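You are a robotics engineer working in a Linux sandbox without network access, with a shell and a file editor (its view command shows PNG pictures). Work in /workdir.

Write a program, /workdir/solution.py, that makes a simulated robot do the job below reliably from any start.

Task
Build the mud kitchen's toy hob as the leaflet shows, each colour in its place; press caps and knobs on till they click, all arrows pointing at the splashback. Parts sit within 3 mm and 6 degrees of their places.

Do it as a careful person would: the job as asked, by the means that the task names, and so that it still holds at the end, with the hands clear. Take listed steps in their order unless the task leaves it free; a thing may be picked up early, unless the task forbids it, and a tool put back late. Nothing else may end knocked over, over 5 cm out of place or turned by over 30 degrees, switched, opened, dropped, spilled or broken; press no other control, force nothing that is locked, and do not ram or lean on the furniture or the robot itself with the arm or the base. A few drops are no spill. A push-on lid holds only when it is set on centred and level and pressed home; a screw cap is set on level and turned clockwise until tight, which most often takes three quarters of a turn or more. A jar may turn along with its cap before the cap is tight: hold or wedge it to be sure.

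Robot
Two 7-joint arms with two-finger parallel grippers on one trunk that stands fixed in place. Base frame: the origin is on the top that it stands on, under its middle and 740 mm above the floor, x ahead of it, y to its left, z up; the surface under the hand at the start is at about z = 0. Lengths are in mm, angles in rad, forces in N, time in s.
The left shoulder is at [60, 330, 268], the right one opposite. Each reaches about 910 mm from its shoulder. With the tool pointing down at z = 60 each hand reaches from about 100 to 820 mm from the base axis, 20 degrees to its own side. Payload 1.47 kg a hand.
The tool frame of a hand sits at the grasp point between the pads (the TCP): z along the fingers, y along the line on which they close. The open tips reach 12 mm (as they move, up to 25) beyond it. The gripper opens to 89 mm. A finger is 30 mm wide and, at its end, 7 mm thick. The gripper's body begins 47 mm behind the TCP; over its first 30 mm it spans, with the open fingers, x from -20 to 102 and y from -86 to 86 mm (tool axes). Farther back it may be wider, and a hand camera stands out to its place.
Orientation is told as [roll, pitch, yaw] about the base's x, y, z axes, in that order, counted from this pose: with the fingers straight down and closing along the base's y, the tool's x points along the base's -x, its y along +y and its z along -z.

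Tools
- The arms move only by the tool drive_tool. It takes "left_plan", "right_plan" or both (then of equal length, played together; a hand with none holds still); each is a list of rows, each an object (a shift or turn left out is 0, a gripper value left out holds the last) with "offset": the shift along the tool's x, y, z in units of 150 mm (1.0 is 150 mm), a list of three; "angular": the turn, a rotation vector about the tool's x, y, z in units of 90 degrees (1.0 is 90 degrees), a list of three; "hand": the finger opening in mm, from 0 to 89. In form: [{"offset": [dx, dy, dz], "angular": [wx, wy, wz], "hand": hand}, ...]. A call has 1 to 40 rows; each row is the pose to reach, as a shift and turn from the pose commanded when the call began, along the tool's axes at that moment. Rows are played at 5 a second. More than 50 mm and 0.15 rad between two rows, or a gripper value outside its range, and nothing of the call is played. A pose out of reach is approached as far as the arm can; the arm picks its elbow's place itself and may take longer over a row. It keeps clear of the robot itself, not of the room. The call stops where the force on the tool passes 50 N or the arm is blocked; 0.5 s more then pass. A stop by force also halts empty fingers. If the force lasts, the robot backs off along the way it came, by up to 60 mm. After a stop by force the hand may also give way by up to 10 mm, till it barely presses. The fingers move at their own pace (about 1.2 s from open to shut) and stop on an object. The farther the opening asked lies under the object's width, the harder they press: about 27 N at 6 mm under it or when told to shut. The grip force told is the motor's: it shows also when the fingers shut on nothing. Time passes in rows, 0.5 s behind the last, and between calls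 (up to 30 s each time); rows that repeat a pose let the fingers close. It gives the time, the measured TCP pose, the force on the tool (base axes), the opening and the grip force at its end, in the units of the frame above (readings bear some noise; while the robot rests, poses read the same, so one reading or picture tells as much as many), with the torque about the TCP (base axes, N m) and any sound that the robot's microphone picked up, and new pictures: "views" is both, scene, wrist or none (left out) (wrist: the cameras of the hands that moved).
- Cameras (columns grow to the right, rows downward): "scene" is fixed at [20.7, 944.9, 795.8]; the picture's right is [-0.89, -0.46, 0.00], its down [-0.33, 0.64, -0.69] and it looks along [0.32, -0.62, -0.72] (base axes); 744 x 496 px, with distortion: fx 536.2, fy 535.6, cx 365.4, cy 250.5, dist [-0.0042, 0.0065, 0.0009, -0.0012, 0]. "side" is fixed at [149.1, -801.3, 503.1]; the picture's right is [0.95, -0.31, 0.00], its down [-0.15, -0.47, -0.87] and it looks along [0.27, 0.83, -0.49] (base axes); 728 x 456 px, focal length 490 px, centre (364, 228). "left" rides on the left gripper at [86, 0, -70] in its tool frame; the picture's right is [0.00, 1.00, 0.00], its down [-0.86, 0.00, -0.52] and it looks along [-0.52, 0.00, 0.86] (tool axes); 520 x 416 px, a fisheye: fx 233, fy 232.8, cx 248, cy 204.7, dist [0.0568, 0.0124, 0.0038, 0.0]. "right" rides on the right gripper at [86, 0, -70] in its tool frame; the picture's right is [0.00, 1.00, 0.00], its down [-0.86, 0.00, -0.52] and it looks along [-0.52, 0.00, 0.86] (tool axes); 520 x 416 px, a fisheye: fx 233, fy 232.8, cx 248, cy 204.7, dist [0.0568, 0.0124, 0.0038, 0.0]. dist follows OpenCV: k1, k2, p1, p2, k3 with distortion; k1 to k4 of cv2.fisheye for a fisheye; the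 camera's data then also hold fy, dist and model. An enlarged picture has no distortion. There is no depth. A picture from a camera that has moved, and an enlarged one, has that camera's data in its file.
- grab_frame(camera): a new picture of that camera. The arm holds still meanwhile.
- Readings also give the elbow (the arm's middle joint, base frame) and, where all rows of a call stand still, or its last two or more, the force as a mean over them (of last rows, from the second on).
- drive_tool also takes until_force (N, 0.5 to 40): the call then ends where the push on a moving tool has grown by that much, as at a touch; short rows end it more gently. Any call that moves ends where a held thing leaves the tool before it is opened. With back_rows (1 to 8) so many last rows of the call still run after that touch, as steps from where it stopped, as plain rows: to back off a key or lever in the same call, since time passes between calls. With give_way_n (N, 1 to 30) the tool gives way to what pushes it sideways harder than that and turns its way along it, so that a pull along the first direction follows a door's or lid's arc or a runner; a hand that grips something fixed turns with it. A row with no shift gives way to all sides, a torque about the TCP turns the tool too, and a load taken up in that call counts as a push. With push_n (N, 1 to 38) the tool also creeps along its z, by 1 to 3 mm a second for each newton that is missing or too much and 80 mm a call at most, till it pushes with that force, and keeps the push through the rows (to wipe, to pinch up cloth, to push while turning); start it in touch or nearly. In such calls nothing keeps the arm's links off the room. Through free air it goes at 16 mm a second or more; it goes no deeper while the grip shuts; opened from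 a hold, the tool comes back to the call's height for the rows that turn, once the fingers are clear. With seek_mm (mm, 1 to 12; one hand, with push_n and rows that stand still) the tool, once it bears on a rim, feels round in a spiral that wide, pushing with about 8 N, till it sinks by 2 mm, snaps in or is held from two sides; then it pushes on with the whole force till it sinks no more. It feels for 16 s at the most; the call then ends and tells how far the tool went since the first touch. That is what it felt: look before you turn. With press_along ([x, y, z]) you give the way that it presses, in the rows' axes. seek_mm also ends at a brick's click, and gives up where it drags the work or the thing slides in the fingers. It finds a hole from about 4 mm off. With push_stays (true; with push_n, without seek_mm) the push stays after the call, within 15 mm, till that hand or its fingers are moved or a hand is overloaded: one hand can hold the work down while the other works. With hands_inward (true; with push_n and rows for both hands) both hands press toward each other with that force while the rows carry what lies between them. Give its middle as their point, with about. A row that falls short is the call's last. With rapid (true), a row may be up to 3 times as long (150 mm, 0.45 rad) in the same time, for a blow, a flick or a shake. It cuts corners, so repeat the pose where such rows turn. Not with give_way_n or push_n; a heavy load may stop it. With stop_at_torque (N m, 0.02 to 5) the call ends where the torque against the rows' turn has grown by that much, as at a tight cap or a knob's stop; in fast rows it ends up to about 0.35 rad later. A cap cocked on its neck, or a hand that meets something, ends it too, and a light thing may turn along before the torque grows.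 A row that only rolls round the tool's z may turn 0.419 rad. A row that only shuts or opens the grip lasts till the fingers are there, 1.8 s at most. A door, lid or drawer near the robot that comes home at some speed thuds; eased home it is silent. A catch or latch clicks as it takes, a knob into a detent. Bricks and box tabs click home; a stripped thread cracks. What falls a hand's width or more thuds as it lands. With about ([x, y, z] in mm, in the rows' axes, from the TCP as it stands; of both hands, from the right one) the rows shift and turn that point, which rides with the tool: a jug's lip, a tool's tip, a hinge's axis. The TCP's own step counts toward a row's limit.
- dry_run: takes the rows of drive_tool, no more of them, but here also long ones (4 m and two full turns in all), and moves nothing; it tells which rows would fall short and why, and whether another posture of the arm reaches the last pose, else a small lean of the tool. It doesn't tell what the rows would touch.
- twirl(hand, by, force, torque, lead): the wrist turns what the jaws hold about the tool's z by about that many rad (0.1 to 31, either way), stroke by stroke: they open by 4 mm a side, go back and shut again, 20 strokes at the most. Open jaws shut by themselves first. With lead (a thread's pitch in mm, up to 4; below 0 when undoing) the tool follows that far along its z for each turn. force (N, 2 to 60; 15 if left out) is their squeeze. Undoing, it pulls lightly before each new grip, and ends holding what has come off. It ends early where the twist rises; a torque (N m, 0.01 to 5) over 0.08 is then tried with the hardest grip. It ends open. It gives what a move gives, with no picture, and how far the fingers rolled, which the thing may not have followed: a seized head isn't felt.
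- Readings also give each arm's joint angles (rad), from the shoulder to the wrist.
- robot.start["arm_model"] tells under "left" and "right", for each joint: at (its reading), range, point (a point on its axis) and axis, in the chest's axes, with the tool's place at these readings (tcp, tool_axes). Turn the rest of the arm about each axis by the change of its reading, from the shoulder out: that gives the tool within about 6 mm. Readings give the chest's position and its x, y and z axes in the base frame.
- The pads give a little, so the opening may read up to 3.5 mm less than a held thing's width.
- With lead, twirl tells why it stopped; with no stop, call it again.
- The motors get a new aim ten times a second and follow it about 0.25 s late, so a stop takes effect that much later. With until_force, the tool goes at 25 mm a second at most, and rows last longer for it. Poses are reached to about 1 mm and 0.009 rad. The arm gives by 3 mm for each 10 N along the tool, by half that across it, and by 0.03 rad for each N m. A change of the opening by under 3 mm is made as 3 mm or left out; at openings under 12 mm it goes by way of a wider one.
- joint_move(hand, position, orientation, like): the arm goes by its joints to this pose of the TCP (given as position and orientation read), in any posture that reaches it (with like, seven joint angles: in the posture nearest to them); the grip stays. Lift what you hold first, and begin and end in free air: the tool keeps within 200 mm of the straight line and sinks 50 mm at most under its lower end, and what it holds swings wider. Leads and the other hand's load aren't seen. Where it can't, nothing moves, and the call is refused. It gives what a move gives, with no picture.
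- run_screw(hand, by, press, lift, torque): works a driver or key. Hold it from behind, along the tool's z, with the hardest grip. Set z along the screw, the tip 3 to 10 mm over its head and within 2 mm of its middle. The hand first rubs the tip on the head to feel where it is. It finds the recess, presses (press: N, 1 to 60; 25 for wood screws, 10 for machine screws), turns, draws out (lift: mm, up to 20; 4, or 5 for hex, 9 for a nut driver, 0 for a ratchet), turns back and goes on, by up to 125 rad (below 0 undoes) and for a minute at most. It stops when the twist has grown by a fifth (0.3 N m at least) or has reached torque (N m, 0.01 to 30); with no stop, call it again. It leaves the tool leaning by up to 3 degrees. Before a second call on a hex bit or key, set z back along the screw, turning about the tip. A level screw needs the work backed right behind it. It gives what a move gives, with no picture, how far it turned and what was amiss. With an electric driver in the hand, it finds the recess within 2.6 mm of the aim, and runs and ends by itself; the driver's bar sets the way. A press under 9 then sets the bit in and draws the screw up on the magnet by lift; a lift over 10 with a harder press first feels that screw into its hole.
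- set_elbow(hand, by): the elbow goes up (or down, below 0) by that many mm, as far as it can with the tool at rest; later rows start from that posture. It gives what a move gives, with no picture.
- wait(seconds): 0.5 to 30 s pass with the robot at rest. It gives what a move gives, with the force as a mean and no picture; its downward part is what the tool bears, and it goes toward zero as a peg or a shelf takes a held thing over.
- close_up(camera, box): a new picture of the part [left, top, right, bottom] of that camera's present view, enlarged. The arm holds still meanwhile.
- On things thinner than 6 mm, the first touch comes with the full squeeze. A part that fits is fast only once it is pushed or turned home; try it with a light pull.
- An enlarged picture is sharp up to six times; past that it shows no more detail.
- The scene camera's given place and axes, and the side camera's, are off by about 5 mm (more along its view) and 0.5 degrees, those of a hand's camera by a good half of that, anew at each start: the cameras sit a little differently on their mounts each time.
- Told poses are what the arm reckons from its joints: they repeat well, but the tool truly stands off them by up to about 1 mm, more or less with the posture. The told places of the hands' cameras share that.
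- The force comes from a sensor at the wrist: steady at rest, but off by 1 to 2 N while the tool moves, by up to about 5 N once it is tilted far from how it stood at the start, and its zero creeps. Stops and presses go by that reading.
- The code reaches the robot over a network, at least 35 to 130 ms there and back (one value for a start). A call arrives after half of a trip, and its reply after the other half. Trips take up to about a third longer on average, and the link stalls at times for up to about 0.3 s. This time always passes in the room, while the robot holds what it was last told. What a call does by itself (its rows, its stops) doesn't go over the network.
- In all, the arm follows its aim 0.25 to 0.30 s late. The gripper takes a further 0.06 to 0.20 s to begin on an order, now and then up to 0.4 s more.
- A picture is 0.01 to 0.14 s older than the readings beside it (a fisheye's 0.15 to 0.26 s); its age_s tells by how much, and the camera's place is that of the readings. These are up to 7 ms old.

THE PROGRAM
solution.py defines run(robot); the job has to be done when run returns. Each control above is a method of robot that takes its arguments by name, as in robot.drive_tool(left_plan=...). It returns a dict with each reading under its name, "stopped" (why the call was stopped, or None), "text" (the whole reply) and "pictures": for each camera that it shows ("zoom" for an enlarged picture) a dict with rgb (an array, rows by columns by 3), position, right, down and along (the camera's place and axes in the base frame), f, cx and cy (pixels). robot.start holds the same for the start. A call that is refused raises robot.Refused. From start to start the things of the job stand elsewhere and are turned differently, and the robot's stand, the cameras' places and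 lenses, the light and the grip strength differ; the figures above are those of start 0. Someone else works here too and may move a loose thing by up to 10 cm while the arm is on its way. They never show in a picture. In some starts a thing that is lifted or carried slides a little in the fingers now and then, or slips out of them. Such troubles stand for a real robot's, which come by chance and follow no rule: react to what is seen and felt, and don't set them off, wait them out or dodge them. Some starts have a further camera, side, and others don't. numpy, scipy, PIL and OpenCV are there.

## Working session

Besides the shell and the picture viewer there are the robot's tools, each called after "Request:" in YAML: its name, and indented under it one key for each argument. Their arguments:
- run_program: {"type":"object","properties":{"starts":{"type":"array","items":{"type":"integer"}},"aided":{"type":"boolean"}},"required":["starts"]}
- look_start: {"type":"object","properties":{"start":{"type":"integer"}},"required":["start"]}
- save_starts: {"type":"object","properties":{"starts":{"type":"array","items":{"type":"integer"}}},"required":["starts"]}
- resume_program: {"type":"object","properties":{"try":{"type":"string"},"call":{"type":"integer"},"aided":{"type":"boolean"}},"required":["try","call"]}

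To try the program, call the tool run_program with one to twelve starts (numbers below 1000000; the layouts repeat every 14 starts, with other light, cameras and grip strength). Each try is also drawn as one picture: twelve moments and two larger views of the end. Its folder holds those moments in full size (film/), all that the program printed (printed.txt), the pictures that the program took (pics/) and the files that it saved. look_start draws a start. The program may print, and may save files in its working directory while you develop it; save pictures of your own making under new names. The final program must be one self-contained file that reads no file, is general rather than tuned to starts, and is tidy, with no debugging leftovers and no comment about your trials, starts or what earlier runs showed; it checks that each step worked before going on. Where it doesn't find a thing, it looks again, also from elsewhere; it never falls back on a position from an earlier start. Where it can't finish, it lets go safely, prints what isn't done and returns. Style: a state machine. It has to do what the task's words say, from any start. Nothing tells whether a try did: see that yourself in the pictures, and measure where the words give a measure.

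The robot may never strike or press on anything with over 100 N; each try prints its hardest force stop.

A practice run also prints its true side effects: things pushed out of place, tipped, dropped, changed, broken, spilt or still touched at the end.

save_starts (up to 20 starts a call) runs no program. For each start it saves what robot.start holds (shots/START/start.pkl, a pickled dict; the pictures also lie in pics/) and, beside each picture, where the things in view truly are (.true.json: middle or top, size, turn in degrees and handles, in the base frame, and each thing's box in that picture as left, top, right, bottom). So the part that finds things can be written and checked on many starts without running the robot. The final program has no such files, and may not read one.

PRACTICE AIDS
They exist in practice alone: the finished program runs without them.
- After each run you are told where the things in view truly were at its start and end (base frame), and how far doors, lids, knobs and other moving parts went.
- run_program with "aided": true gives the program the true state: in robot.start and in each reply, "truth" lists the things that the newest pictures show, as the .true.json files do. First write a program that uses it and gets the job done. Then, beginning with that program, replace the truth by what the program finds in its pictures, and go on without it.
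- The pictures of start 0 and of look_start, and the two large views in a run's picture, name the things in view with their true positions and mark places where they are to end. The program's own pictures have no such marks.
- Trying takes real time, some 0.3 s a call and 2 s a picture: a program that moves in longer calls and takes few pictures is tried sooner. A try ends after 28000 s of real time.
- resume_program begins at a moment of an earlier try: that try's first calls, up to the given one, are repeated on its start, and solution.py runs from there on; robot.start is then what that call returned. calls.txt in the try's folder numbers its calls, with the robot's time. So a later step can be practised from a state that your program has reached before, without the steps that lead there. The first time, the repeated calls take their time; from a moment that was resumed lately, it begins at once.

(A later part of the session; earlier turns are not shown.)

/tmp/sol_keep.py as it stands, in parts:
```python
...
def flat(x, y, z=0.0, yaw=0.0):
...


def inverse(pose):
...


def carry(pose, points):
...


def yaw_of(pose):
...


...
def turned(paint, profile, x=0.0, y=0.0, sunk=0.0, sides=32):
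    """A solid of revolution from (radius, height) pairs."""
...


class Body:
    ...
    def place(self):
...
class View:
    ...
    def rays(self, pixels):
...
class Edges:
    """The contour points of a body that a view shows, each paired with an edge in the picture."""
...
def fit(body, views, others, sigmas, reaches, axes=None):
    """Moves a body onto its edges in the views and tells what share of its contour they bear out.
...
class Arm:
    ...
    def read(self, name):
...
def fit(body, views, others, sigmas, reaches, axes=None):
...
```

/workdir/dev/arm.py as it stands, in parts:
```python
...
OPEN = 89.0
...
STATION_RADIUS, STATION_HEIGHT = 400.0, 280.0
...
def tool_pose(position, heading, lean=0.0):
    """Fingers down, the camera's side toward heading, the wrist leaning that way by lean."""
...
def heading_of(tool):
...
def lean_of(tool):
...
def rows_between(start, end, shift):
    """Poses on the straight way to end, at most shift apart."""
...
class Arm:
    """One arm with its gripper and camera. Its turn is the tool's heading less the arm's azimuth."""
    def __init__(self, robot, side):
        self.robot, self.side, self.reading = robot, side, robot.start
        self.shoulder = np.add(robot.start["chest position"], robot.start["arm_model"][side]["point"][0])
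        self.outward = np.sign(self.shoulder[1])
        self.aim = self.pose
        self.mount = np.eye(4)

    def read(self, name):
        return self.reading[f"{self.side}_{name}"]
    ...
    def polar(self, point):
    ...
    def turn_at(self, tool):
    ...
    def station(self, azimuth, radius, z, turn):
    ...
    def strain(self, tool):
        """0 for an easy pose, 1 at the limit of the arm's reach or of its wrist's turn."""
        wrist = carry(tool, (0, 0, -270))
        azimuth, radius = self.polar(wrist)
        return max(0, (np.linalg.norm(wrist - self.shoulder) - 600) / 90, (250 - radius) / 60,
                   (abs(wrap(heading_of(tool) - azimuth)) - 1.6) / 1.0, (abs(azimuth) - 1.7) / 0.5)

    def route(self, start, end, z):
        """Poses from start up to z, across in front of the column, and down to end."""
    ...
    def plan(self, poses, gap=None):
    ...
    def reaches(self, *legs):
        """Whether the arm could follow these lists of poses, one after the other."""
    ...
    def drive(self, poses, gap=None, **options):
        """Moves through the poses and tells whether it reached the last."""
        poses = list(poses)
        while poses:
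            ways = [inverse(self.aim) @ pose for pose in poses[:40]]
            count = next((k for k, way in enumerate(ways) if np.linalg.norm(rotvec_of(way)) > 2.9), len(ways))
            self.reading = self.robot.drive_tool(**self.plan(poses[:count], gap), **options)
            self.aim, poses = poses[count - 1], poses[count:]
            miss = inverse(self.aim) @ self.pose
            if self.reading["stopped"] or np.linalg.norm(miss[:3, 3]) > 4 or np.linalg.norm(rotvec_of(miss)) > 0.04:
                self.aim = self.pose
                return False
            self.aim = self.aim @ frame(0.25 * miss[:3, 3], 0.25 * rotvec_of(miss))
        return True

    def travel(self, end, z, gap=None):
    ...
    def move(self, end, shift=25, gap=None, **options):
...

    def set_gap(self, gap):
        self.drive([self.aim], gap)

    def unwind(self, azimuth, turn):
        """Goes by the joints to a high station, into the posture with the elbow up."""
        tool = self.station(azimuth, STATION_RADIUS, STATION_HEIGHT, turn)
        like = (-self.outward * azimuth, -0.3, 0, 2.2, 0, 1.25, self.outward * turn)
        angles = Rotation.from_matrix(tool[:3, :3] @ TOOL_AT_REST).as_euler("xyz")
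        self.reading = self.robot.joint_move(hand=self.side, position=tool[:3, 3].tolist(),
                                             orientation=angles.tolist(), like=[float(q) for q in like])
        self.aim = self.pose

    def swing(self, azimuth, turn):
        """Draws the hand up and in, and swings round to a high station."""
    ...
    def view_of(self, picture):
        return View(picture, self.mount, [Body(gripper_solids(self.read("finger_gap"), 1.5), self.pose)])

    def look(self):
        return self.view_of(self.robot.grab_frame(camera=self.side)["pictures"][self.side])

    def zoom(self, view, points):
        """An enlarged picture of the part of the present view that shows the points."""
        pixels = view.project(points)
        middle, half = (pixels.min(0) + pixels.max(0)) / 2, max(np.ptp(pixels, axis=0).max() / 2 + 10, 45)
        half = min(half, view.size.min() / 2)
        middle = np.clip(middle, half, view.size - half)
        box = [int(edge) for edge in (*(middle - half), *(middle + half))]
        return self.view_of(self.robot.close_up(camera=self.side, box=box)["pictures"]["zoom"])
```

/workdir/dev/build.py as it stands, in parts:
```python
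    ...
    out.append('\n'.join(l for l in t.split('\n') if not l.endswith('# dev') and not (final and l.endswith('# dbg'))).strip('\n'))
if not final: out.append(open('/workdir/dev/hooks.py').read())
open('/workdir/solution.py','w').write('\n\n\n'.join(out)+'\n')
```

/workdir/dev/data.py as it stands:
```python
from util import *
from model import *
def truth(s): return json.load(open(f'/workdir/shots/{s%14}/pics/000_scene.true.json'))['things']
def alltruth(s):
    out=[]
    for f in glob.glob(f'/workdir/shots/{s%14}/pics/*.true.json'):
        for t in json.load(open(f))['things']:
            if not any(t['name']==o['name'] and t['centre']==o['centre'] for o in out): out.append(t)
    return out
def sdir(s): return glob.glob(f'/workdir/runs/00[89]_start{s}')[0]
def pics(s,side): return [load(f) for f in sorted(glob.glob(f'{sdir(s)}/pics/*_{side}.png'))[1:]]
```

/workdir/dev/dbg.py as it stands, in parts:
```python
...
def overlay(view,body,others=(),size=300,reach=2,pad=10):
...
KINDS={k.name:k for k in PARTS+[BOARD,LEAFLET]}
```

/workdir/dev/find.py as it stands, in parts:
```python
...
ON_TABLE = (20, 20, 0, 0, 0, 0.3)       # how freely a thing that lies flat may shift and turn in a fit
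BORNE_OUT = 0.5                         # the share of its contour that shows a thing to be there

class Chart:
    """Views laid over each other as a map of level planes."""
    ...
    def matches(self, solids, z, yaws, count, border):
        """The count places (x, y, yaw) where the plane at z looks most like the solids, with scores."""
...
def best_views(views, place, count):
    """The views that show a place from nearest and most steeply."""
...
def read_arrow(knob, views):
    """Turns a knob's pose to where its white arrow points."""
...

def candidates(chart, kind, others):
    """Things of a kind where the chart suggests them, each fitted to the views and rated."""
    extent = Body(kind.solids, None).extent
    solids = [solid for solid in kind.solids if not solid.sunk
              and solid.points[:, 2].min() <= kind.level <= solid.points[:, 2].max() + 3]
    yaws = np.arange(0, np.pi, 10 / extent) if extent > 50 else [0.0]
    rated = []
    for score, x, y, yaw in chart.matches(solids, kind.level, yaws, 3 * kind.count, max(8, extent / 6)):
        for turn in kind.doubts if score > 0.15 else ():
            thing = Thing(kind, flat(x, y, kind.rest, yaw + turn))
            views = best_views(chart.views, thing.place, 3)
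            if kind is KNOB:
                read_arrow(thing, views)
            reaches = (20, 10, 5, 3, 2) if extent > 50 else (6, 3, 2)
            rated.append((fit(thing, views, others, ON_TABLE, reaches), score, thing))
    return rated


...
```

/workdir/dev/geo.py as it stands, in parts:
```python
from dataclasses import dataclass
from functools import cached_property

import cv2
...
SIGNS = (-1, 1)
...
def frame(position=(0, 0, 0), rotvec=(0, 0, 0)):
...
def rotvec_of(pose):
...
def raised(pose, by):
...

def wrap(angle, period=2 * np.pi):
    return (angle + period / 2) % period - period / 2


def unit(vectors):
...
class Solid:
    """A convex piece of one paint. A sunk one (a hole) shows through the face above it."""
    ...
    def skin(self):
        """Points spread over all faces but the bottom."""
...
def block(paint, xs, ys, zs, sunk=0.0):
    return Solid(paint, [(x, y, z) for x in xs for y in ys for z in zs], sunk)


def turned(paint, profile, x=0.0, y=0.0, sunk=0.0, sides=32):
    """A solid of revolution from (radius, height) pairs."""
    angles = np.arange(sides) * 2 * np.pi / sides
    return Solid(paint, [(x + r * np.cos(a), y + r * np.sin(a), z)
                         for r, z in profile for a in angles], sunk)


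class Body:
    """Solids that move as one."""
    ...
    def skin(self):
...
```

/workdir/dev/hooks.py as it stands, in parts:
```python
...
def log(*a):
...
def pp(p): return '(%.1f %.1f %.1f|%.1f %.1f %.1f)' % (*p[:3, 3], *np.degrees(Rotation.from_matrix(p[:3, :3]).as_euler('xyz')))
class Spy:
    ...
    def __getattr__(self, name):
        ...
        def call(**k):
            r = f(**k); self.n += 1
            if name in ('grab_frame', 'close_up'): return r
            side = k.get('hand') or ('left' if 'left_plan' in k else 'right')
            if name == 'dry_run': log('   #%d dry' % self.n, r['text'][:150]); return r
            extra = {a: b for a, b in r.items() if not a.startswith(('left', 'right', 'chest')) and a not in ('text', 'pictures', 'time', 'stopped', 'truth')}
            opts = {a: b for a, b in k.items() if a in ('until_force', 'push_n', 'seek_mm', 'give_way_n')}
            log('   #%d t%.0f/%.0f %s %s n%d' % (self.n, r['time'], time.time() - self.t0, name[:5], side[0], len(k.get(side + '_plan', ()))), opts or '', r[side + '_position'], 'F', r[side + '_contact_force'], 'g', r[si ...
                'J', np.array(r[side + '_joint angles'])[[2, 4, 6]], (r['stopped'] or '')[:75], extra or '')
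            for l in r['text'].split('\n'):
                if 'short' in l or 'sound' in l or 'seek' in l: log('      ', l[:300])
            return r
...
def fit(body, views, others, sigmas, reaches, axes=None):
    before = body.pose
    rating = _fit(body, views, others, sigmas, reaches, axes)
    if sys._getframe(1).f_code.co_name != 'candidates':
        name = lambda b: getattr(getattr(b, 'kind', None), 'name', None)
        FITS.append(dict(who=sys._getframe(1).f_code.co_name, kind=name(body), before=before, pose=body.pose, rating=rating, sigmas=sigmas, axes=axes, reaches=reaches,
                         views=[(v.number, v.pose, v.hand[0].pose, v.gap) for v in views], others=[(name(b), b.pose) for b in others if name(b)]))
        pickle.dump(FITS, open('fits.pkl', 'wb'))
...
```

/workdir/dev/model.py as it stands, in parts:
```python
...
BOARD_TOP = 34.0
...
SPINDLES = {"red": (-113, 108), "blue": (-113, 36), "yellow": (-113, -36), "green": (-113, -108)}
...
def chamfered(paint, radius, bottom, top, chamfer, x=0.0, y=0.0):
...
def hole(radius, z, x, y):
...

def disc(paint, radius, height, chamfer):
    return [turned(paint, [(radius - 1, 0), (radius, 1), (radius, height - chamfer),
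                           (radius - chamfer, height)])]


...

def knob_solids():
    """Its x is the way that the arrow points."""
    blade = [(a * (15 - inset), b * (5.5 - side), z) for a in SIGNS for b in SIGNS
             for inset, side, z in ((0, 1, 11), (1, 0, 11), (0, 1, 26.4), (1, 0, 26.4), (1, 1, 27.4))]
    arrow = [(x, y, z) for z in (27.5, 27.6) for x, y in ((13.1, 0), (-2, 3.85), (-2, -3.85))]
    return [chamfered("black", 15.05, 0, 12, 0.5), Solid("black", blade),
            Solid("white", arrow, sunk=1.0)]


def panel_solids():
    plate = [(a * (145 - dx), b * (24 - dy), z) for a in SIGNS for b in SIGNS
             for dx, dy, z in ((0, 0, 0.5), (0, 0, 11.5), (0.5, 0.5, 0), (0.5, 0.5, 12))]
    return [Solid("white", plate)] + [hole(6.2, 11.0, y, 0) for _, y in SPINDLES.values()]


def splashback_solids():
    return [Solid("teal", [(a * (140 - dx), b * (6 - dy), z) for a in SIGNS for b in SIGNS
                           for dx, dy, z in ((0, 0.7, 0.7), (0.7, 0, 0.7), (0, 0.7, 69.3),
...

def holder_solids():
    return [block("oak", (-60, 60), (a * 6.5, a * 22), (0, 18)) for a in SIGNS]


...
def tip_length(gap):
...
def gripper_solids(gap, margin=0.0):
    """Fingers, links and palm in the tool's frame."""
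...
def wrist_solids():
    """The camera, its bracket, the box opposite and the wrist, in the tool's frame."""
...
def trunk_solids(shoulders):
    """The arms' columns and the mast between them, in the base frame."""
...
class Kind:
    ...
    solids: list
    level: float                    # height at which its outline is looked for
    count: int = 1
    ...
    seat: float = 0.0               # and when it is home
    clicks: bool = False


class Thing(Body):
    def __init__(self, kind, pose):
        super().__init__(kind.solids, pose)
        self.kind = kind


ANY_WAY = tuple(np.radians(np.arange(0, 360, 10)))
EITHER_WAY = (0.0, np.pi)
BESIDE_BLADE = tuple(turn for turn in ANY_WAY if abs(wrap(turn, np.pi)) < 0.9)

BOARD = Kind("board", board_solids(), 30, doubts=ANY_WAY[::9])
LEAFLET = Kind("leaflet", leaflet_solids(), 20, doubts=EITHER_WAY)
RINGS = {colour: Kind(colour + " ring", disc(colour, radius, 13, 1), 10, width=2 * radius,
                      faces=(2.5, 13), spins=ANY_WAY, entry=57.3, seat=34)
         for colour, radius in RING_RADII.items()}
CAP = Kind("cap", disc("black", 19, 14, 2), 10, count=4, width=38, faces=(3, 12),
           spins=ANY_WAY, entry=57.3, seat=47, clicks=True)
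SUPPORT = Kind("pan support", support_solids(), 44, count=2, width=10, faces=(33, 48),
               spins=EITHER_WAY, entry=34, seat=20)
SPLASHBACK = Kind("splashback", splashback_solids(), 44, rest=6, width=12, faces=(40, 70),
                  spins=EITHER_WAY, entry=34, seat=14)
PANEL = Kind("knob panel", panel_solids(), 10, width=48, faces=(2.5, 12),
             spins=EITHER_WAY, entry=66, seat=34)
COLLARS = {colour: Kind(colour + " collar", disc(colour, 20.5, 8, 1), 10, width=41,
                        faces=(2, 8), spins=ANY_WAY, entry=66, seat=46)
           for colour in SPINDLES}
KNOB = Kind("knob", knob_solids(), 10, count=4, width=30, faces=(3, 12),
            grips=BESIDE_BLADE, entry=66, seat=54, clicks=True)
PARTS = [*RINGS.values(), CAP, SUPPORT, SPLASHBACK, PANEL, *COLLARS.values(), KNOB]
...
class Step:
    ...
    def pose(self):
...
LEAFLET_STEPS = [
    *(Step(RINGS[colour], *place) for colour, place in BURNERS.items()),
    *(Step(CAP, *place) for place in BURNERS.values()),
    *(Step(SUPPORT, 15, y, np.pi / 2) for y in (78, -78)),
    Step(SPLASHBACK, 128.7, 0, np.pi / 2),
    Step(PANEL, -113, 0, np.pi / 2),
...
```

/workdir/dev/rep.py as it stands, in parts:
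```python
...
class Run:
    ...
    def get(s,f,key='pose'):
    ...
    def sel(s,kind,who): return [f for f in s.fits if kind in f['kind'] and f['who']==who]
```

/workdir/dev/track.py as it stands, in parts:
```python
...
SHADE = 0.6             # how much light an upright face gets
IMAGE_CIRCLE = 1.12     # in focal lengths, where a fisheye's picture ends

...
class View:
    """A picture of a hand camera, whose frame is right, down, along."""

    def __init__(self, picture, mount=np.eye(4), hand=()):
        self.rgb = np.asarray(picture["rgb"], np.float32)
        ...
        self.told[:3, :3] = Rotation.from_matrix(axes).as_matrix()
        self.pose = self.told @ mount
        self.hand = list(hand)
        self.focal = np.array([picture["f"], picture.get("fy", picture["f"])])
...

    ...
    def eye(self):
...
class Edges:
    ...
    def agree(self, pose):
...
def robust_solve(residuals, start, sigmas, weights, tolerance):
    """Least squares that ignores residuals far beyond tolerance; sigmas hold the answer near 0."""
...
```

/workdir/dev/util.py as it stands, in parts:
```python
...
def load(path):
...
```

```bash
cd /workdir/dev && python3 - <<'E'
import re
t=open('model.py').read()
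t=t.replace('''def disc(paint, radius, height, chamfer):
    return [turned(paint, [(radius - 1, 0), (radius, 1), (radius, height - chamfer),
                           (radius - chamfer, height)])]''','''def disc(paint, radius, height, bevel=(0.75, 0.75)):
    return [turned(paint, [(radius - 1, 0), (radius, 1), (radius, height - bevel[1]),
                           (radius - bevel[0], height)], sides=48)]''')
t=t.replace('disc(colour, radius, 13, 1)','disc(colour, radius, 13.3)').replace('disc("black", 19, 14, 2)','disc("black", 19.05, 14.25, (2, 2.8))').replace('disc(colour, 20.5, 8, 1)','disc(colour, 20.5, 8.15)')
t=t.replace('entry=34, seat=20)','entry=34, seat=24.5)').replace('entry=34, seat=14)','entry=34, seat=20)')
open('model.py','w').write(t)
E
cat > metro5.py <<'E'
from rep import *
np.set_printoptions(precision=1,suppress=True,legacy="1.25",linewidth=200)
R=Run('011')
for kind in sys.argv[1:]:
  for who in('line_up','release'):
    o=[]
    for f in R.sel(kind,who):
        b,vs,ot=R.get(f,'before'); ax=flat(*b.place,np.arctan2(vs[0].hand[0].pose[0,1],-vs[0].hand[0].pose[1,1])); p0=b.pose
        q=fit(b,vs,ot,f['sigmas'],f['reaches'],f['axes'])
        d=carry(inverse(ax),b.place)
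        if who=='release': d[2]=b.place[2]-b.kind.seat
        o.append('%s%.2f'%(d,q))
    print(kind,who,*o)
E
python3 metro5.py ring cap collar 
python3 - <<'E'
import sys; sys.path.insert(0,'/workdir/dev')
from rep import *
R=Run('011'); ims=[]
for who in('line_up','release'):
  for f in R.sel('knob',who)[:3]:
    if f['kind']!='knob': continue
    b,vs,o=R.get(f); ims.append(overlay(vs[-1],b,o,size=400,pad=30))
cv2.imwrite('/workdir/pics/k.png',np.vstack([np.hstack(ims[:2]),np.hstack(ims[2:4])])[...,::-1])
E
```

```text
ring line_up [0.9 0.6 0.3]0.90 [-0.2  1.8  0.2]0.97 [-0.9  1.1 -0.4]0.74 [0.4 0.7 0.3]0.91
ring release [-0.5 -0.1 -0.1]0.86 [-0.8 -0.2  0.1]0.92 [0.  0.3 0.1]0.88 [-0.2  0.4 -0. ]0.90
cap line_up [-0.2 -1.1  0.3]0.96 [-1.  -0.4 -0.1]0.86 [-0.8 -0.4 -0. ]0.89 [ 0.7  0.5 -0.2]0.84
cap release [-2.9  0.3  0.6]0.86 [-2.1  0.3  0.9]0.90 [-1.8  0.2  0.1]0.97 [-2.5 -0.1 -0.5]0.89
collar line_up [-0.1 -0.9  1.1]0.95 [-0.6  0.2  0.6]0.97 [-0.7  0.5 -0.2]0.95 [1.2 0.8 0.2]0.95
collar release [-1.1  0.5  0. ]0.95 [-1.  -0.1 -0.2]0.82 [-0.8  0.4 -0.3]0.82 [-1.   0.2 -0.1]0.81
```

View /workdir/pics/k.png

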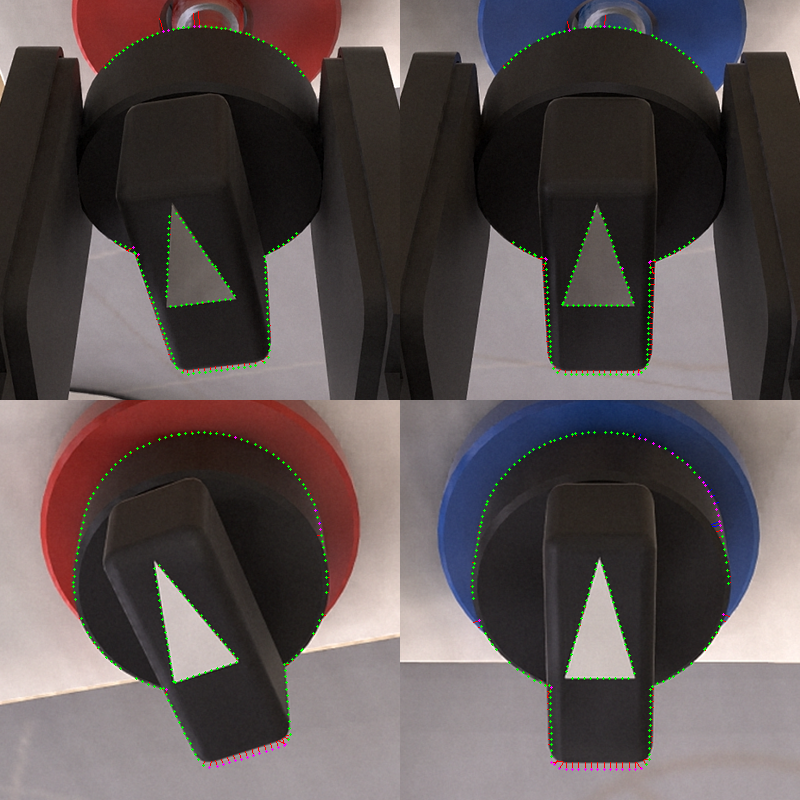

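```bash
cd /workdir/dev && cat > metro6.py <<'E'
from rep import *
from scipy.optimize import least_squares
np.set_printoptions(precision=2,suppress=True,legacy="1.25",linewidth=200)
R=Run('011')
D=[]
for who in('approach','line_up','release'):
  for f in R.sel('knob',who):
    if f['kind']!='knob': continue
    b,vs,o=R.get(f); v=vs[-1]
    e=Edges(v,b,o,1.5); k=e.weights>0
    d=v.rays((e.pixels+e.normal*e.offset[:,None])[k]); t=np.linalg.norm(carry(b.pose,e.local[k])-v.eye,axis=1)
    P=v.eye+d[:,None]*(t[:,None]+np.arange(-8,8,0.2))[...,None]
    z=f['before'][2,3] if who!='release' else b.place[2]-1
    D.append((flat(*b.place[:2],z,yaw_of(b.pose)),P,e.local[k][:,2]>27.45,who))
def sd(P,arrow,r,h,L,W,H,rr,tip,base,aw,az):
    rho=np.hypot(P[...,0],P[...,1]); z=P[...,2]
    a=np.max([rho-r,z-h,-z,((rho-r+.5)+(z-h))/2**.5,((rho-r+.5)-z)/2**.5],0)
    q=np.stack([np.abs(P[...,0])-L+rr,np.abs(P[...,1])-W+rr,np.maximum(z-H+rr,11-z)],-1)
    b=np.linalg.norm(np.maximum(q,0),axis=-1)+np.minimum(q.max(-1),0)-rr
    out=np.minimum(a,b).min(1)
    s=(az-P[:,0,2])/(P[:,-1,2]-P[:,0,2]); X=P[:,0]+s[:,None]*(P[:,-1]-P[:,0])
    t=np.maximum(base-X[:,0],((X[:,0]-tip)*aw+np.abs(X[:,1])*(tip-base))/np.hypot(aw,tip-base))
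    return np.where(arrow,t,out)
x0=np.array([15.05,12,15,5.5,27.4,1.5,13.1,-2,3.85,27.6]); n=len(x0)
def res(x):
    y=x[n:].reshape(-1,4)
    return np.concatenate([sd(carry(inverse(p@flat(*y[i,:3],y[i,3]/20)),P),A,*x[:n]) for i,(p,P,A,w) in enumerate(D)]+[y[:,2]*[0.01 if d[3]=='release' else 1 for d in D],(x[:n]-x0)*0.2])
s=least_squares(res,np.r_[x0,np.zeros(4*len(D))],loss='cauchy',f_scale=0.2)
print(s.x[:n],'z',s.x[n+2::4]+[d[0][2,3] if d[3]=='release' else 0 for d in D],'mad',np.median(np.abs(s.fun)).round(3),len(s.fun))
E
python3 metro6.py; python3 - <<'E'
import json
t=json.load(open('/workdir/shots/0/pics/000_scene.true.json'))
print([ (x['name'],x['size'],x['foot_top_z']) for x in t['things'] if 'knob' in x['name'] and 'collar' not in x['name'] or 'cap' in x['name']][:4], [k for k in t if k!='things'])
E
```

```text
[15.41 11.88 14.66  5.96 27.37  2.08 13.25 -2.01  3.88 27.43] z [ 0.59  0.56  0.4   0.76  0.25  0.43 -0.1   0.1  55.57 55.38 55.66 55.94] mad 0.025 2150
[('white knob panel', [290.0, 48.0, 12.0], [0.0, 12.0]), ('black burner cap', [38.0, 38.0, 14.0], [0.0, 14.0]), ('black burner cap', [38.0, 38.0, 14.0], [0.0, 14.0]), ('black burner cap', [38.0, 38.0, 14.0], [0.0, 14.0])] ['time_s']
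```

```bash
cd /workdir && python3 - <<'E'
import json
t=json.load(open('/workdir/shots/0/pics/000_scene.true.json'))
print([ (x['name'],x['size']) for x in t['things'] if not any(k in x['name'] for k in ('ring','cap','collar'))])
E
awk '/^#####/{n=$2" "$3} /^== bring/{print n, prev} {prev=$0}' runs/011_start0/log.txt | sed 's/#[0-9].* g /g /; s/J .*//' | tr '\n' ';'; cat dev/f1.py | head -30
```

```text
[('toy hob board', [320.0, 290.0, 66.0]), ('black pan support', [110.0, 186.0, 48.0]), ('black pan support', [110.0, 186.0, 48.0]), ('white knob panel', [290.0, 48.0, 12.0]), ('teal splashback', [280.0, 12.0, 70.0])]
red ring    g 57.1 23.3 ;blue ring    g 48.1 23.3 ;yellow ring    g 58.0 24.1 ;green ring    g 46.4 26.2 ;cap (207.8    g 37.7 24.5 ;cap (342.4    g 38.0 24.9 ;cap (208.6    g 37.1 23.5 ;cap (309.5    g 37.7 24.6 ;pan support    g 9.9 26.7 ;pan support    g 9.9 27.2 ;splashback (453.7    g 11.9 25.7 ;knob panel    g 48.1 25.7 ;red collar    g 40.9 23.1 ;blue collar    g 40.0 26.1 ;yellow collar    g 40.0 22.9 ;green collar    g 40.3 23.2 ;knob (320.4    g 30.4 26.2 ;knob (268.3    g 30.7 26.2 ;knob (210.4    g 30.7 26.5 ;knob (145.6    g 30.7 27.1 ;from data import *
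from find import *
import time
def mk(p,M=np.eye(4)):
    v=View(p,M); v.hand=[Body(gripper_solids(89,2),v.told@inverse(CAMERA_IN_TOOL))]; return v
if __name__=='__main__':
  for s in map(int,sys.argv[1:]):
    views=[mk(p) for side in('left','right') for p in pics(s,side)[:6]]
    t=time.time()
    ch=Chart(views,(-60,-900),(800,900))
    for k in [BOARD,LEAFLET]+PARTS:
        t=time.time(); g=ch.guesses(k,k.count+(5 if k in(CAP,KNOB) else 2))
        print(k.name,'%.1fs'%(time.time()-t),' '.join('%.2f(%d,%d,%d)'%(sc,p[0,3],p[1,3],np.degrees(yaw_of(p))) for sc,p in g))
    im=np.zeros((len(ch.xs),len(ch.ys),3))+100
    for k,z in [(c,10) for c in('wood','red','blue','green','yellow','black','white')]+[('teal',44)]:
        e=ch.paint(k,z)[...,None]; im=im*(1-e)+e*np.array(PAINTS[k])*(k!='black')
    save(grid([im[::-1,::-1],(255*ch.paint('black',44))[::-1,::-1,None]],1))
```

```bash
cd /workdir/dev && python3 - <<'E'
t=open('geo.py').read()
t=t.replace('from dataclasses import dataclass\nfrom functools import cached_property\n','from dataclasses import dataclass, replace\nfrom functools import cached_property\nfrom itertools import product\n')
t=t.replace('''def wrap(angle''','''def level(pose, z):
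    return flat(*pose[:2, 3], z, yaw_of(pose))


def tilt_of(pose):
    return np.arccos(np.clip(pose[2, 2], -1, 1))


def apart(pose, other):
    """The level distance between two poses."""
    return np.linalg.norm(pose[:2, 3] - other[:2, 3])


def wrap(angle''')
t=t.replace('''def turned(paint''','''def rounded(paint, xs, ys, zs, radius):
    """A block with rounded edges."""
    middle, half = np.mean([xs, ys, zs], 1), np.ptp([xs, ys, zs], axis=1) / 2 - radius
    corner = half + radius * unit(np.array(list(product((0, 1), repeat=3))[1:]))
    return Solid(paint, np.concatenate([middle + signs * corner for signs in product(SIGNS, repeat=3)]))


def turned(paint''')
t=t.replace('return Solid(paint, [(x, y, z) for x in xs for y in ys for z in zs], sunk)','return Solid(paint, list(product(xs, ys, zs)), sunk)')
open('geo.py','w').write(t)

t=open('model.py').read()
a,b=t.index('def knob_solids'),t.index('def holder_solids')
t=t[:a]+'''def knob_solids():
    """Its x is the way that the arrow points."""
    arrow = [(x, y, z) for z in (27.4, 27.5) for x, y in ((13.25, 0), (-2, 3.88), (-2, -3.88))]
    return [chamfered("black", 15.4, 0, 11.9, 0.5), rounded("black", (-14.7, 14.7), (-6, 6), (8, 27.35), 2),
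            Solid("white", arrow, sunk=1.0)]


def panel_solids():
    return [rounded("white", (-145, 145), (-24, 24), (0, 12), 0.85),
            *(hole(6.2, 11.0, y, 0) for _, y in SPINDLES.values())]


def splashback_solids():
    return [rounded("teal", (-140, 140), (-6, 6), (0, 70), 1.2)]


'''+t[b:]
t=t.replace("BESIDE_BLADE = tuple(turn for turn in ANY_WAY if abs(wrap(turn, np.pi)) < 0.9)\n","")
t=t.replace('''count=4, width=30, faces=(3, 12),
            grips=BESIDE_BLADE''','''count=4, width=12, faces=(14, 27),
            grips=EITHER_WAY''')
t=t.replace("    level: float                    # height","    waist: float                    # height")
t=t.replace('''    clicks: bool = False

''','''    clicks: bool = False

    @property
    def is_round(self):
        return self.spins is ANY_WAY

    @property
    def height(self):
        return max(solid.points[:, 2].max() for solid in self.solids)

''',1)
open('model.py','w').write(t)

t=open('track.py').read()
t+='''

def refit(body, views, others, near, far, axes=None):
    """Fits with the near sigmas, and where that leaves doubt also searches wider with the far ones."""
    start = body.pose
    rating = fit(body, views, others, near, CLOSE_IN, axes)
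    if rating < 0.75:
        trial = Body(body.solids, start)
        better = fit(trial, views, others, far, (14, 9, *CLOSE_IN), axes)
        if better > rating + 0.05:
            body.pose, rating = trial.pose, better
    return rating
'''
t=t.replace('''IMAGE_CIRCLE =''','''CLOSE_IN = (5, 2.5, 1.2, 0.8)   # how far, round by round, edges are looked for beside a contour
IMAGE_CIRCLE =''')
open('track.py','w').write(t)

t=open('find.py').read()
t=t.replace('''BORNE_OUT = 0.5 ''','''ANYHOW = (20, 20, 10, 0.3, 0.3, 0.3)    # and one that may lie on something
BORNE_OUT = 0.5 ''')
a=t.index('def candidates')
t=t[:a]+'''def sizing_up(thing, views, others, sigmas):
    """Fits a roughly placed thing to the views that show it best, and rates it."""
    views = best_views(views, thing.place, 3)
    if thing.kind is KNOB:
        read_arrow(thing, views)
    return fit(thing, views, others, sigmas, (20, 10, 5, 3, 2) if thing.extent > 50 else (6, 4, 3, 2))


def candidates(chart, kind, others, ground=0.0, sigmas=ON_TABLE):
    """Things of a kind where the chart suggests them, each with its rating and the chart's score."""
    extent = Body(kind.solids, None).extent
    solids = [solid for solid in kind.solids if not solid.sunk
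              and solid.points[:, 2].min() <= kind.waist <= solid.points[:, 2].max() + 3]
    yaws = np.arange(0, np.pi, 10 / extent) if extent > 50 else [0.0]
    rated = []
    for score, x, y, yaw in chart.matches(solids, ground + kind.waist, yaws, 3 * kind.count, max(8, extent / 6)):
        for turn in kind.doubts if score > 0.15 else ():
            thing = Thing(kind, flat(x, y, ground + kind.rest, yaw + turn))
            rated.append((sizing_up(thing, chart.views, others, sigmas), score, thing))
    return rated


def choose(rated, wanted, taken=()):
    """The best-rated things that don't lie in each other, as many of each kind as are wanted."""
    def clash(thing, other):
        twins = thing.kind is other.kind
        return ((twins or abs(thing.place[2] - other.place[2]) < 5)
                and apart(thing.pose, other.pose) < (60 if twins and thing.extent > 50 else 25))

    chosen = []
    for rating, _, thing in sorted(rated, key=lambda entry: -entry[0] - 0.3 * entry[1]):
        needed = sum(other.kind is thing.kind for other in chosen) < wanted.count(thing.kind)
        if rating > BORNE_OUT and needed and not any(clash(thing, other) for other in (*chosen, *taken)):
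            chosen.append(thing)
            thing.q = rating  # dbg
    return chosen


def calibrate(board, views):
    """How the views' camera sits on its mount, from the board seen from several sides, or None."""
    sigmas = np.array([4, 4, 4, 0.008, 0.008, 0.008, 20, 20, 0.1])
    change, start = np.zeros(9), board.pose

    def unpack(by):
        return frame(by[:3], by[3:6]), start @ flat(by[6], by[7], 0, by[8])

    def misses(by):
        mount, pose = unpack(by)
        return np.concatenate([edges.misses(pose, edges.view.told @ mount) for edges in found])

    for reach in (12, 6, 3, 1.5, 1, 1):
        mount, board.pose = unpack(change)
        for view in views:
            view.pose = view.told @ mount
        found = [Edges(view, board, [], reach) for view in views]
        if not all(len(edges.local) for edges in found):
            return None
        change = robust_solve(misses, change, sigmas, np.concatenate([edges.weights for edges in found]),
                              max(reach / 2, 0.6))
    log('calibration', [round(edges.agree(board.pose).mean(), 2) for edges in found])  # dbg
    return mount if min(edges.agree(board.pose).mean() for edges in found) > 0.4 else None


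class Bench:
    """What is known of the things on the table."""

    def __init__(self, shoulders):
        self.trunk = Body(trunk_solids(shoulders), np.eye(4))
        self.board = self.leaflet = self.holder = None
        self.loose, self.done = [], []

    def mounted(self):
        return [Thing(step.kind, self.board.pose @ step.pose) for step in self.done]

    def others(self, *but):
        known = (self.board, self.leaflet, self.holder, self.trunk, *self.loose, *self.mounted())
        return [body for body in known if body not in (None, *but)]

    def find_board(self, views):
        """Looks for the board, with all that is on it by now."""
        built = [Solid(solid.paint, carry(step.pose, solid.points), solid.sunk)
                 for step in self.done for solid in step.kind.solids]
        hob = replace(BOARD, solids=BOARD.solids + built)
        rated = candidates(Chart(views, (50, -700), (800, 700), 4), hob, [])
        rating, _, best = max(rated, key=lambda entry: entry[0], default=(0, 0, None))
        log('find board', sorted([round(r[0], 2) for r in rated])[-4:], best and pp(best.pose))  # dbg
        if rating > 0.35:
            self.board = Thing(BOARD, best.pose)
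        return rating > 0.35

    def find_parts(self, views, steps):
        """Looks for the leaflet and the parts of the steps, and tells whether all of them show."""
        y, wanted = self.board.place[1], [step.kind for step in steps]
        chart = Chart(views, (-20, y - 620), (800, y + 620), 2)
        self.leaflet = next(iter(choose(candidates(chart, LEAFLET, [self.board]), [LEAFLET])), self.leaflet)
        mounted = self.mounted()
        fixed = [self.board, self.trunk, *mounted]
        rated = [entry for kind in dict.fromkeys(wanted) for entry in candidates(chart, kind, fixed)]
        self.loose = choose(rated, wanted, mounted)
        kind = wanted[0]
        if sum(part.kind is kind for part in self.loose) < wanted.count(kind):
            for ground in (0, 14, BOARD_TOP, 50, 70):
                rated += candidates(chart, kind, fixed + self.loose, ground, ANYHOW)
            self.loose = choose(rated, wanted, mounted)
        for part in self.loose:
            self.note(part)
            log(part.kind.name, pp(part.pose), part.q)  # dbg
        return self.leaflet is not None and len(self.loose) == len(wanted)

    def note(self, part):
        """The holder is where the splashback stands in it."""
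        if part.kind is SPLASHBACK and part.place[2] == SPLASHBACK.rest:
            self.holder = Body(holder_solids(), level(part.pose, 0))

    def free_spots(self, part):
        """Places where a part could be set down on the table, the nearest to the board first."""
        x, y = self.board.place[:2]
        spots = np.array(list(product(np.arange(200, 560, 30), y + np.arange(-450, 451, 30))))
        taken = cKDTree(np.concatenate([body.skin[:, :2] for body in self.others(part)]))
        spots = spots[taken.query(spots)[0] > part.extent + 30]
        return sorted(spots, key=lambda spot: np.linalg.norm(spot - (x, y)))
'''
t=t.replace('sizing_up','size_up')
open('find.py','w').write(t)

t=open('arm.py').read()
t=t.replace('''        self.mount = np.eye(4)

''','''        self.mount = None
        self.sounds = []

    def call(self, control, **arguments):
        """Runs a control of the robot and tells whether it was played to its end."""
        try:
            self.reading = getattr(self.robot, control)(**arguments)
        except self.robot.Refused as refusal:
            print(f"{control} was refused: {refusal}")
            return False
        self.sounds.append(str(self.reading.get("heard", "")))
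        return not self.reading["stopped"]

''')
t=t.replace('''        return max(0, (np.linalg.norm(wrist - self.shoulder) - 600) / 90, (250 - radius) / 60,
''','''        to_other_column = np.linalg.norm(wrist[:2] - self.shoulder[:2] * (1, -1))
        return max(0, (np.linalg.norm(wrist - self.shoulder) - 600) / 90, (250 - radius) / 60,
                   (320 - to_other_column) / 100,
''')
t=t.replace('''            self.reading = self.robot.drive_tool(**self.plan(poses[:count], gap), **options)
            self.aim, poses = poses[count - 1], poses[count:]
            miss = inverse(self.aim) @ self.pose
            if self.reading["stopped"] or np''','''            played = self.call("drive_tool", **self.plan(poses[:count], gap), **options)
            self.aim, poses = poses[count - 1], poses[count:]
            miss = inverse(self.aim) @ self.pose
            if not played or np''')
t=t.replace('''    def set_gap(self, gap):''','''    def bear(self, aim):
        """Takes a new aim while it presses on something, where the tool stays behind its aim."""
        played = self.call("drive_tool", **self.plan(rows_between(self.aim, aim, 6) + [aim]))
        self.aim = aim if played else self.pose

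    def rise(self, by, gap=None):
        return self.move(raised(self.aim, by), gap=gap)

    def set_gap(self, gap):''')
t=t.replace('''        self.reading = self.robot.joint_move(hand=self.side, position=tool[:3, 3].tolist(),
                                             orientation=angles.tolist(), like=[float(q) for q in like])
        self.aim = self.pose
''','''        played = self.call("joint_move", hand=self.side, position=tool[:3, 3].tolist(),
                           orientation=angles.tolist(), like=[float(q) for q in like])
        self.aim = self.pose
        if not played:
            self.travel(tool, STATION_HEIGHT)
''')
t=t.replace('''        return View(picture, self.mount, [''','''        return View(picture, self.mount, [''')
t=t.replace('''        return self.view_of(self.robot.grab_frame(camera=self.side)["pictures"][self.side])

    def zoom(self, view, points):
        """An enlarged picture of the part of the present view that shows the points."""
''','''        return self.view_of(self.robot.grab_frame(camera=self.side)["pictures"][self.side])

    def study(self, points):
        """A picture and an enlargement of the part of it that shows the points."""
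        view = self.look()
''')
t=t.replace('''        return self.view_of(self.robot.close_up(camera=self.side, box=box)["pictures"]["zoom"])''','''        return [view, self.view_of(self.robot.close_up(camera=self.side, box=box)["pictures"]["zoom"])]''')
open('arm.py','w').write(t)
t=open('track.py').read()
t=t.replace('def __init__(self, picture, mount=np.eye(4), hand=()):','def __init__(self, picture, mount=None, hand=()):').replace('self.pose = self.told @ mount\n','self.pose = self.told if mount is None else self.told @ mount\n')
open('track.py','w').write(t)
E
cat > plan.py <<'E'
from arm import *  # dev
# ---------------------------------------------------------------- planning

LEANS = np.radians([0, 12, -12, 24, -24])
FINGER_ROOM = 6.0       # each finger stands this far off a part before and after the grip
HOVER = 75.0            # how far above its grip the hand looks at a part


def grip_on(kind, turn, lean):
    """The tool's pose in a part's frame, with the fingers' lowest corner as deep as it may go."""
    low, high = kind.faces
    corner = min(15, 0.4 * (high - low) / max(abs(np.tan(lean)), 1e-3))
    way = np.sign(lean)
    tip = tip_length(kind.width - 3)
    return flat(0, 0, 0, turn) @ tool_pose((way * corner, 0, low), 0, lean) @ flat(-15 * way, 0, -tip)


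def fingertips_on(point, heading, lean):
    """The tool's pose with the end of the shut fingers on a point."""
    return tool_pose(point, heading, lean) @ flat(-15 * np.sign(lean), 0, -tip_length(0))


def hand_body(gap):
    return Body(gripper_solids(gap) + wrist_solids(), np.eye(4))


class Room:
    """What the hand has to keep clear of: low things to pass over and tall ones to pass by."""

    def __init__(self, bench, *but):
        bodies = bench.others(*but)
        tall = (bench.leaflet, bench.trunk)
        self.low = np.concatenate([body.skin for body in bodies if body not in tall])
        self.tall = np.concatenate([body.skin for body in bodies if body in tall])
        self.points = np.concatenate([self.low, self.tall])

    @staticmethod
    def clearance(bodies, tool, points):
        """bodies are given in the tool's frame."""
        near = points[np.linalg.norm(points[:, :2] - tool[:2, 3], axis=1) < 200]
        return min(solid.distance(local) for body in bodies
                   for local in [carry(inverse(tool @ body.pose), near)] for solid in body.solids)

    def elbow_room(self, hand, tool):
        """How far the hand keeps from all that stands higher than its lowest corner."""
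        floor = carry(tool, hand.corners)[:, 2].min() - 1
        return self.clearance([hand], tool, self.points[self.points[:, 2] > floor]) if floor > 0 else 0.0

    def travel_height(self, arm, start, end, bodies):
        """The lowest height at which the bodies get across untouched, or None."""
        corners = np.concatenate([body.corners for body in bodies])
        offsets = np.concatenate([corners @ pose[:3, :3].T for pose in (start, end)])
        offsets = offsets[offsets[:, 2] < 45]
        track = np.array([pose[:2, 3] for pose in arm.route(start, end, 0)])
        near = cKDTree(track).query(self.low[:, :2])[0] < np.linalg.norm(offsets[:, :2], axis=1).max() + 30
        lowest = self.low[near, 2].max(initial=0) + 15 - offsets[:, 2].min()
        for z in np.arange(lowest, 340, 50):
            if all(self.clearance(bodies, pose, self.tall) > 4 for pose in arm.route(start, end, z)):
                return z
        return None


@dataclass
class Plan:
    arm: Arm
    grip: np.ndarray        # the tool in the frame of the part as it lies
    spin: np.ndarray        # how the part is to be turned from its goal's pose
    cost: float

    def resembles(self, other):
        ends = ((self.grip, other.grip), (self.spin @ self.grip, other.spin @ other.grip))
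        return self.arm is other.arm and all(
            abs(lean_of(mine) - lean_of(its)) < 0.1 and abs(wrap(heading_of(mine) - heading_of(its))) < 0.4
            for mine, its in ends)


def plans(arms, room, kind, start, goal):
    """Ways to bring a part from one pose to another, the best first."""
    hand = hand_body(kind.width + 2 * FINGER_ROOM)

    def options(pose, grip):
        """For each arm the best (cost, spin) to hold the part at pose so, one for each sector of turn."""
        best = {arm: {} for arm in arms}
        for spin in kind.spins:
            tool = pose @ flat(0, 0, 0, spin) @ grip
            strains = {arm: max(arm.strain(tool), arm.strain(raised(tool, HOVER))) for arm in arms}
            space = room.elbow_room(hand, tool) if min(strains.values()) < 1 else 0
            for arm in (arm for arm in arms if strains[arm] < 1 and space > 0.5):
                turn = arm.turn_at(tool)
                cost = (strains[arm] ** 2 + 0.1 * abs(turn) + 6 / (min(space, 20) + 1)
                        + 2.5 * abs(lean_of(tool)) + 10 * abs(tool[2, 1]))
                sector = round(turn)
                best[arm][sector] = min((cost, spin), best[arm].get(sector, (np.inf, 0)))
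        return best

    found = []
    for lean, turn in product(LEANS, kind.grips):
        grip = grip_on(kind, turn, lean)
        takes, gives = options(start, grip), options(goal, grip)
        found += [Plan(arm, flat(0, 0, 0, before) @ grip, flat(0, 0, 0, after - before), first + second)
                  for arm in arms
                  for (first, before), (second, after) in product(takes[arm].values(), gives[arm].values())]
    return sorted(found, key=lambda plan: plan.cost)
E
cat > job.py <<'E'
from plan import *  # dev
# ---------------------------------------------------------------- the job

PARKED = np.radians((100, 90))          # azimuth and turn, toward the arm's own side
TOURS = [(np.radians(azimuths), np.radians(turn)) for azimuths, turn in (
    ((100, 68, 35, 0, -32, -62), 90), ((84, 51, 17, -16, -47), -90), ((92, 60, 26, -8, -40), 0))]
ROUND_THE_BOARD = ((135, 0, 0, 190), (45, -70, 50, 150), (-45, 0, -70, 190), (-135, -70, -50, 150))
NUDGES = np.array([(0, 0, 0), (0, 0, 0), (1, 0, 0), (-1, 0, 0), (0, 1, 0), (0, -1, 0), (0, 0, 1), (0, 0, -1)])
CLICK_TRAVEL = 2.0                      # how far above home a cap or knob rests before it is pressed
PRESS_LIMIT = 43.0
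PATIENCE = 10                           # setbacks on one step before the job is given up


class Job:
    """The state machine. Each state is a method that returns the next one."""

    def __init__(self, robot):
        self.arms = [Arm(robot, side) for side in ("left", "right")]
        self.bench = Bench([arm.shoulder for arm in self.arms])
        self.steps = list(LEAFLET_STEPS)
        self.doubts = []            # what may not be done on steps that are behind
        self.setbacks = self.misfits = self.presses = 0
        self.arm = None             # the arm at work; the other one is parked
        self.part = self.plan = None
        self.ruled_out = []         # plans that failed for this part
        self.origin = None          # where the part was taken from
        self.spot = None            # where it is to be set down, if not in its place
        self.held = None            # its pose in the tool's frame, while the fingers have it
        self.target = None          # its place, as seen from just above

    def run(self):
        state = self.start
        while state:
            log('==', state.__name__)  # dbg
            state = state()

    # ------------------------------------------------------------ helpers

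    @property
    def kind(self):
        return self.steps[0].kind

    @property
    def place(self):
        return self.bench.board.pose @ self.steps[0].pose

    @property
    def goal(self):
        return self.place if self.spot is None else self.spot

    def above_goal(self, plan, grip):
        """The tool's pose with the part a little above where it first touches."""
        lead_in = self.kind.entry - self.kind.seat if self.spot is None else 15
        return raised(self.goal @ plan.spin @ grip, lead_in + 10)

    def setback(self, trouble, state):
        print(f"{self.kind.name}: {trouble}")
        log('!!!!', trouble)  # dbg
        self.setbacks += 1
        return state if self.setbacks <= PATIENCE else self.give_up

    def use(self, arm, azimuth, turn):
        """Parks the other arm, and brings this one round if it was parked or its elbow has strayed."""
        if self.arm not in (None, arm):
            self.arm.swing(*self.arm.outward * PARKED)
        if self.arm is not arm or abs(arm.read("joint angles")[2]) > 0.6:
            arm.swing(azimuth, turn)
        self.arm = arm

    def holding(self):
        return -4.5 < self.arm.read("finger_gap") - self.kind.width < 2.5

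    def clicked(self):
        return any("snap" in sound for sound in self.arm.sounds)

    def study(self):
        """Pictures of the part, with an enlargement where it is small."""
        return self.arm.study(self.part.corners) if self.part.extent < 50 else [self.arm.look()]

    def sight_place(self, views):
        """The step's place as these views show the board, or None if the board isn't there."""
        bench = self.bench
        seen = Thing(BOARD, bench.board.pose)
        rating = refit(seen, views, [self.part, *bench.others(bench.board, self.part)],
                       (10, 10, 1.5, 0.004, 0.004, 0.05), (20, 20, 1.5, 0.004, 0.004, 0.1))
        log('board', rating, pp(seen.pose))  # dbg
        if rating < BORNE_OUT:
            return None
        bench.board.pose = level(seen.pose, 0)
        place = seen.pose @ self.steps[0].pose
        return level(place, place[2, 3])

    def let_go(self):
        """Opens the fingers a little, draws them off upward, and opens them for the camera to see."""
        gap = self.kind.width + 2 * FINGER_ROOM
        self.part.pose, self.held = self.arm.pose @ self.held, None
        self.arm.set_gap(gap)
        self.arm.move(raised(self.arm.aim, 25), 12)
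        self.arm.rise(40, max(gap, 60))

    # ------------------------------------------------------------ looking

    def start(self):
        for arm in self.arms:
            arm.rise(max(300 - arm.aim[2, 3], 0), OPEN)
            arm.unwind(*arm.outward * PARKED)
        return self.survey

    def tour(self, arm, azimuths, turn):
        self.use(arm, arm.outward * azimuths[0], arm.outward * turn)
        views = []
        for azimuth in azimuths:
            arm.swing(arm.outward * azimuth, arm.outward * turn)
            views.append(arm.look())
        return views

    def calibrate(self, arm):
        azimuth, radius = arm.polar(self.bench.board.place)
        self.use(arm, azimuth, arm.outward * np.pi / 2)
        views = []
        for turn, out, aside, z in ROUND_THE_BOARD:
            distance = np.clip(radius + out, 280, 620)
            arm.travel(arm.station(azimuth + aside / distance, distance, z, arm.outward * np.radians(turn)), z)
            views.append(arm.look())
        arm.mount = calibrate(self.bench.board, views)
        log('mount', arm.side, arm.mount is not None and pp(arm.mount), pp(self.bench.board.pose))  # dbg
        return arm.mount is not None

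    def survey(self):
        """Looks the table over with both hands, and again from elsewhere while something is missing."""
        if self.arm:
            self.arm.rise(40)
            self.arm.set_gap(OPEN)
        views = {arm: [] for arm in self.arms}
        for azimuths, turn in TOURS:
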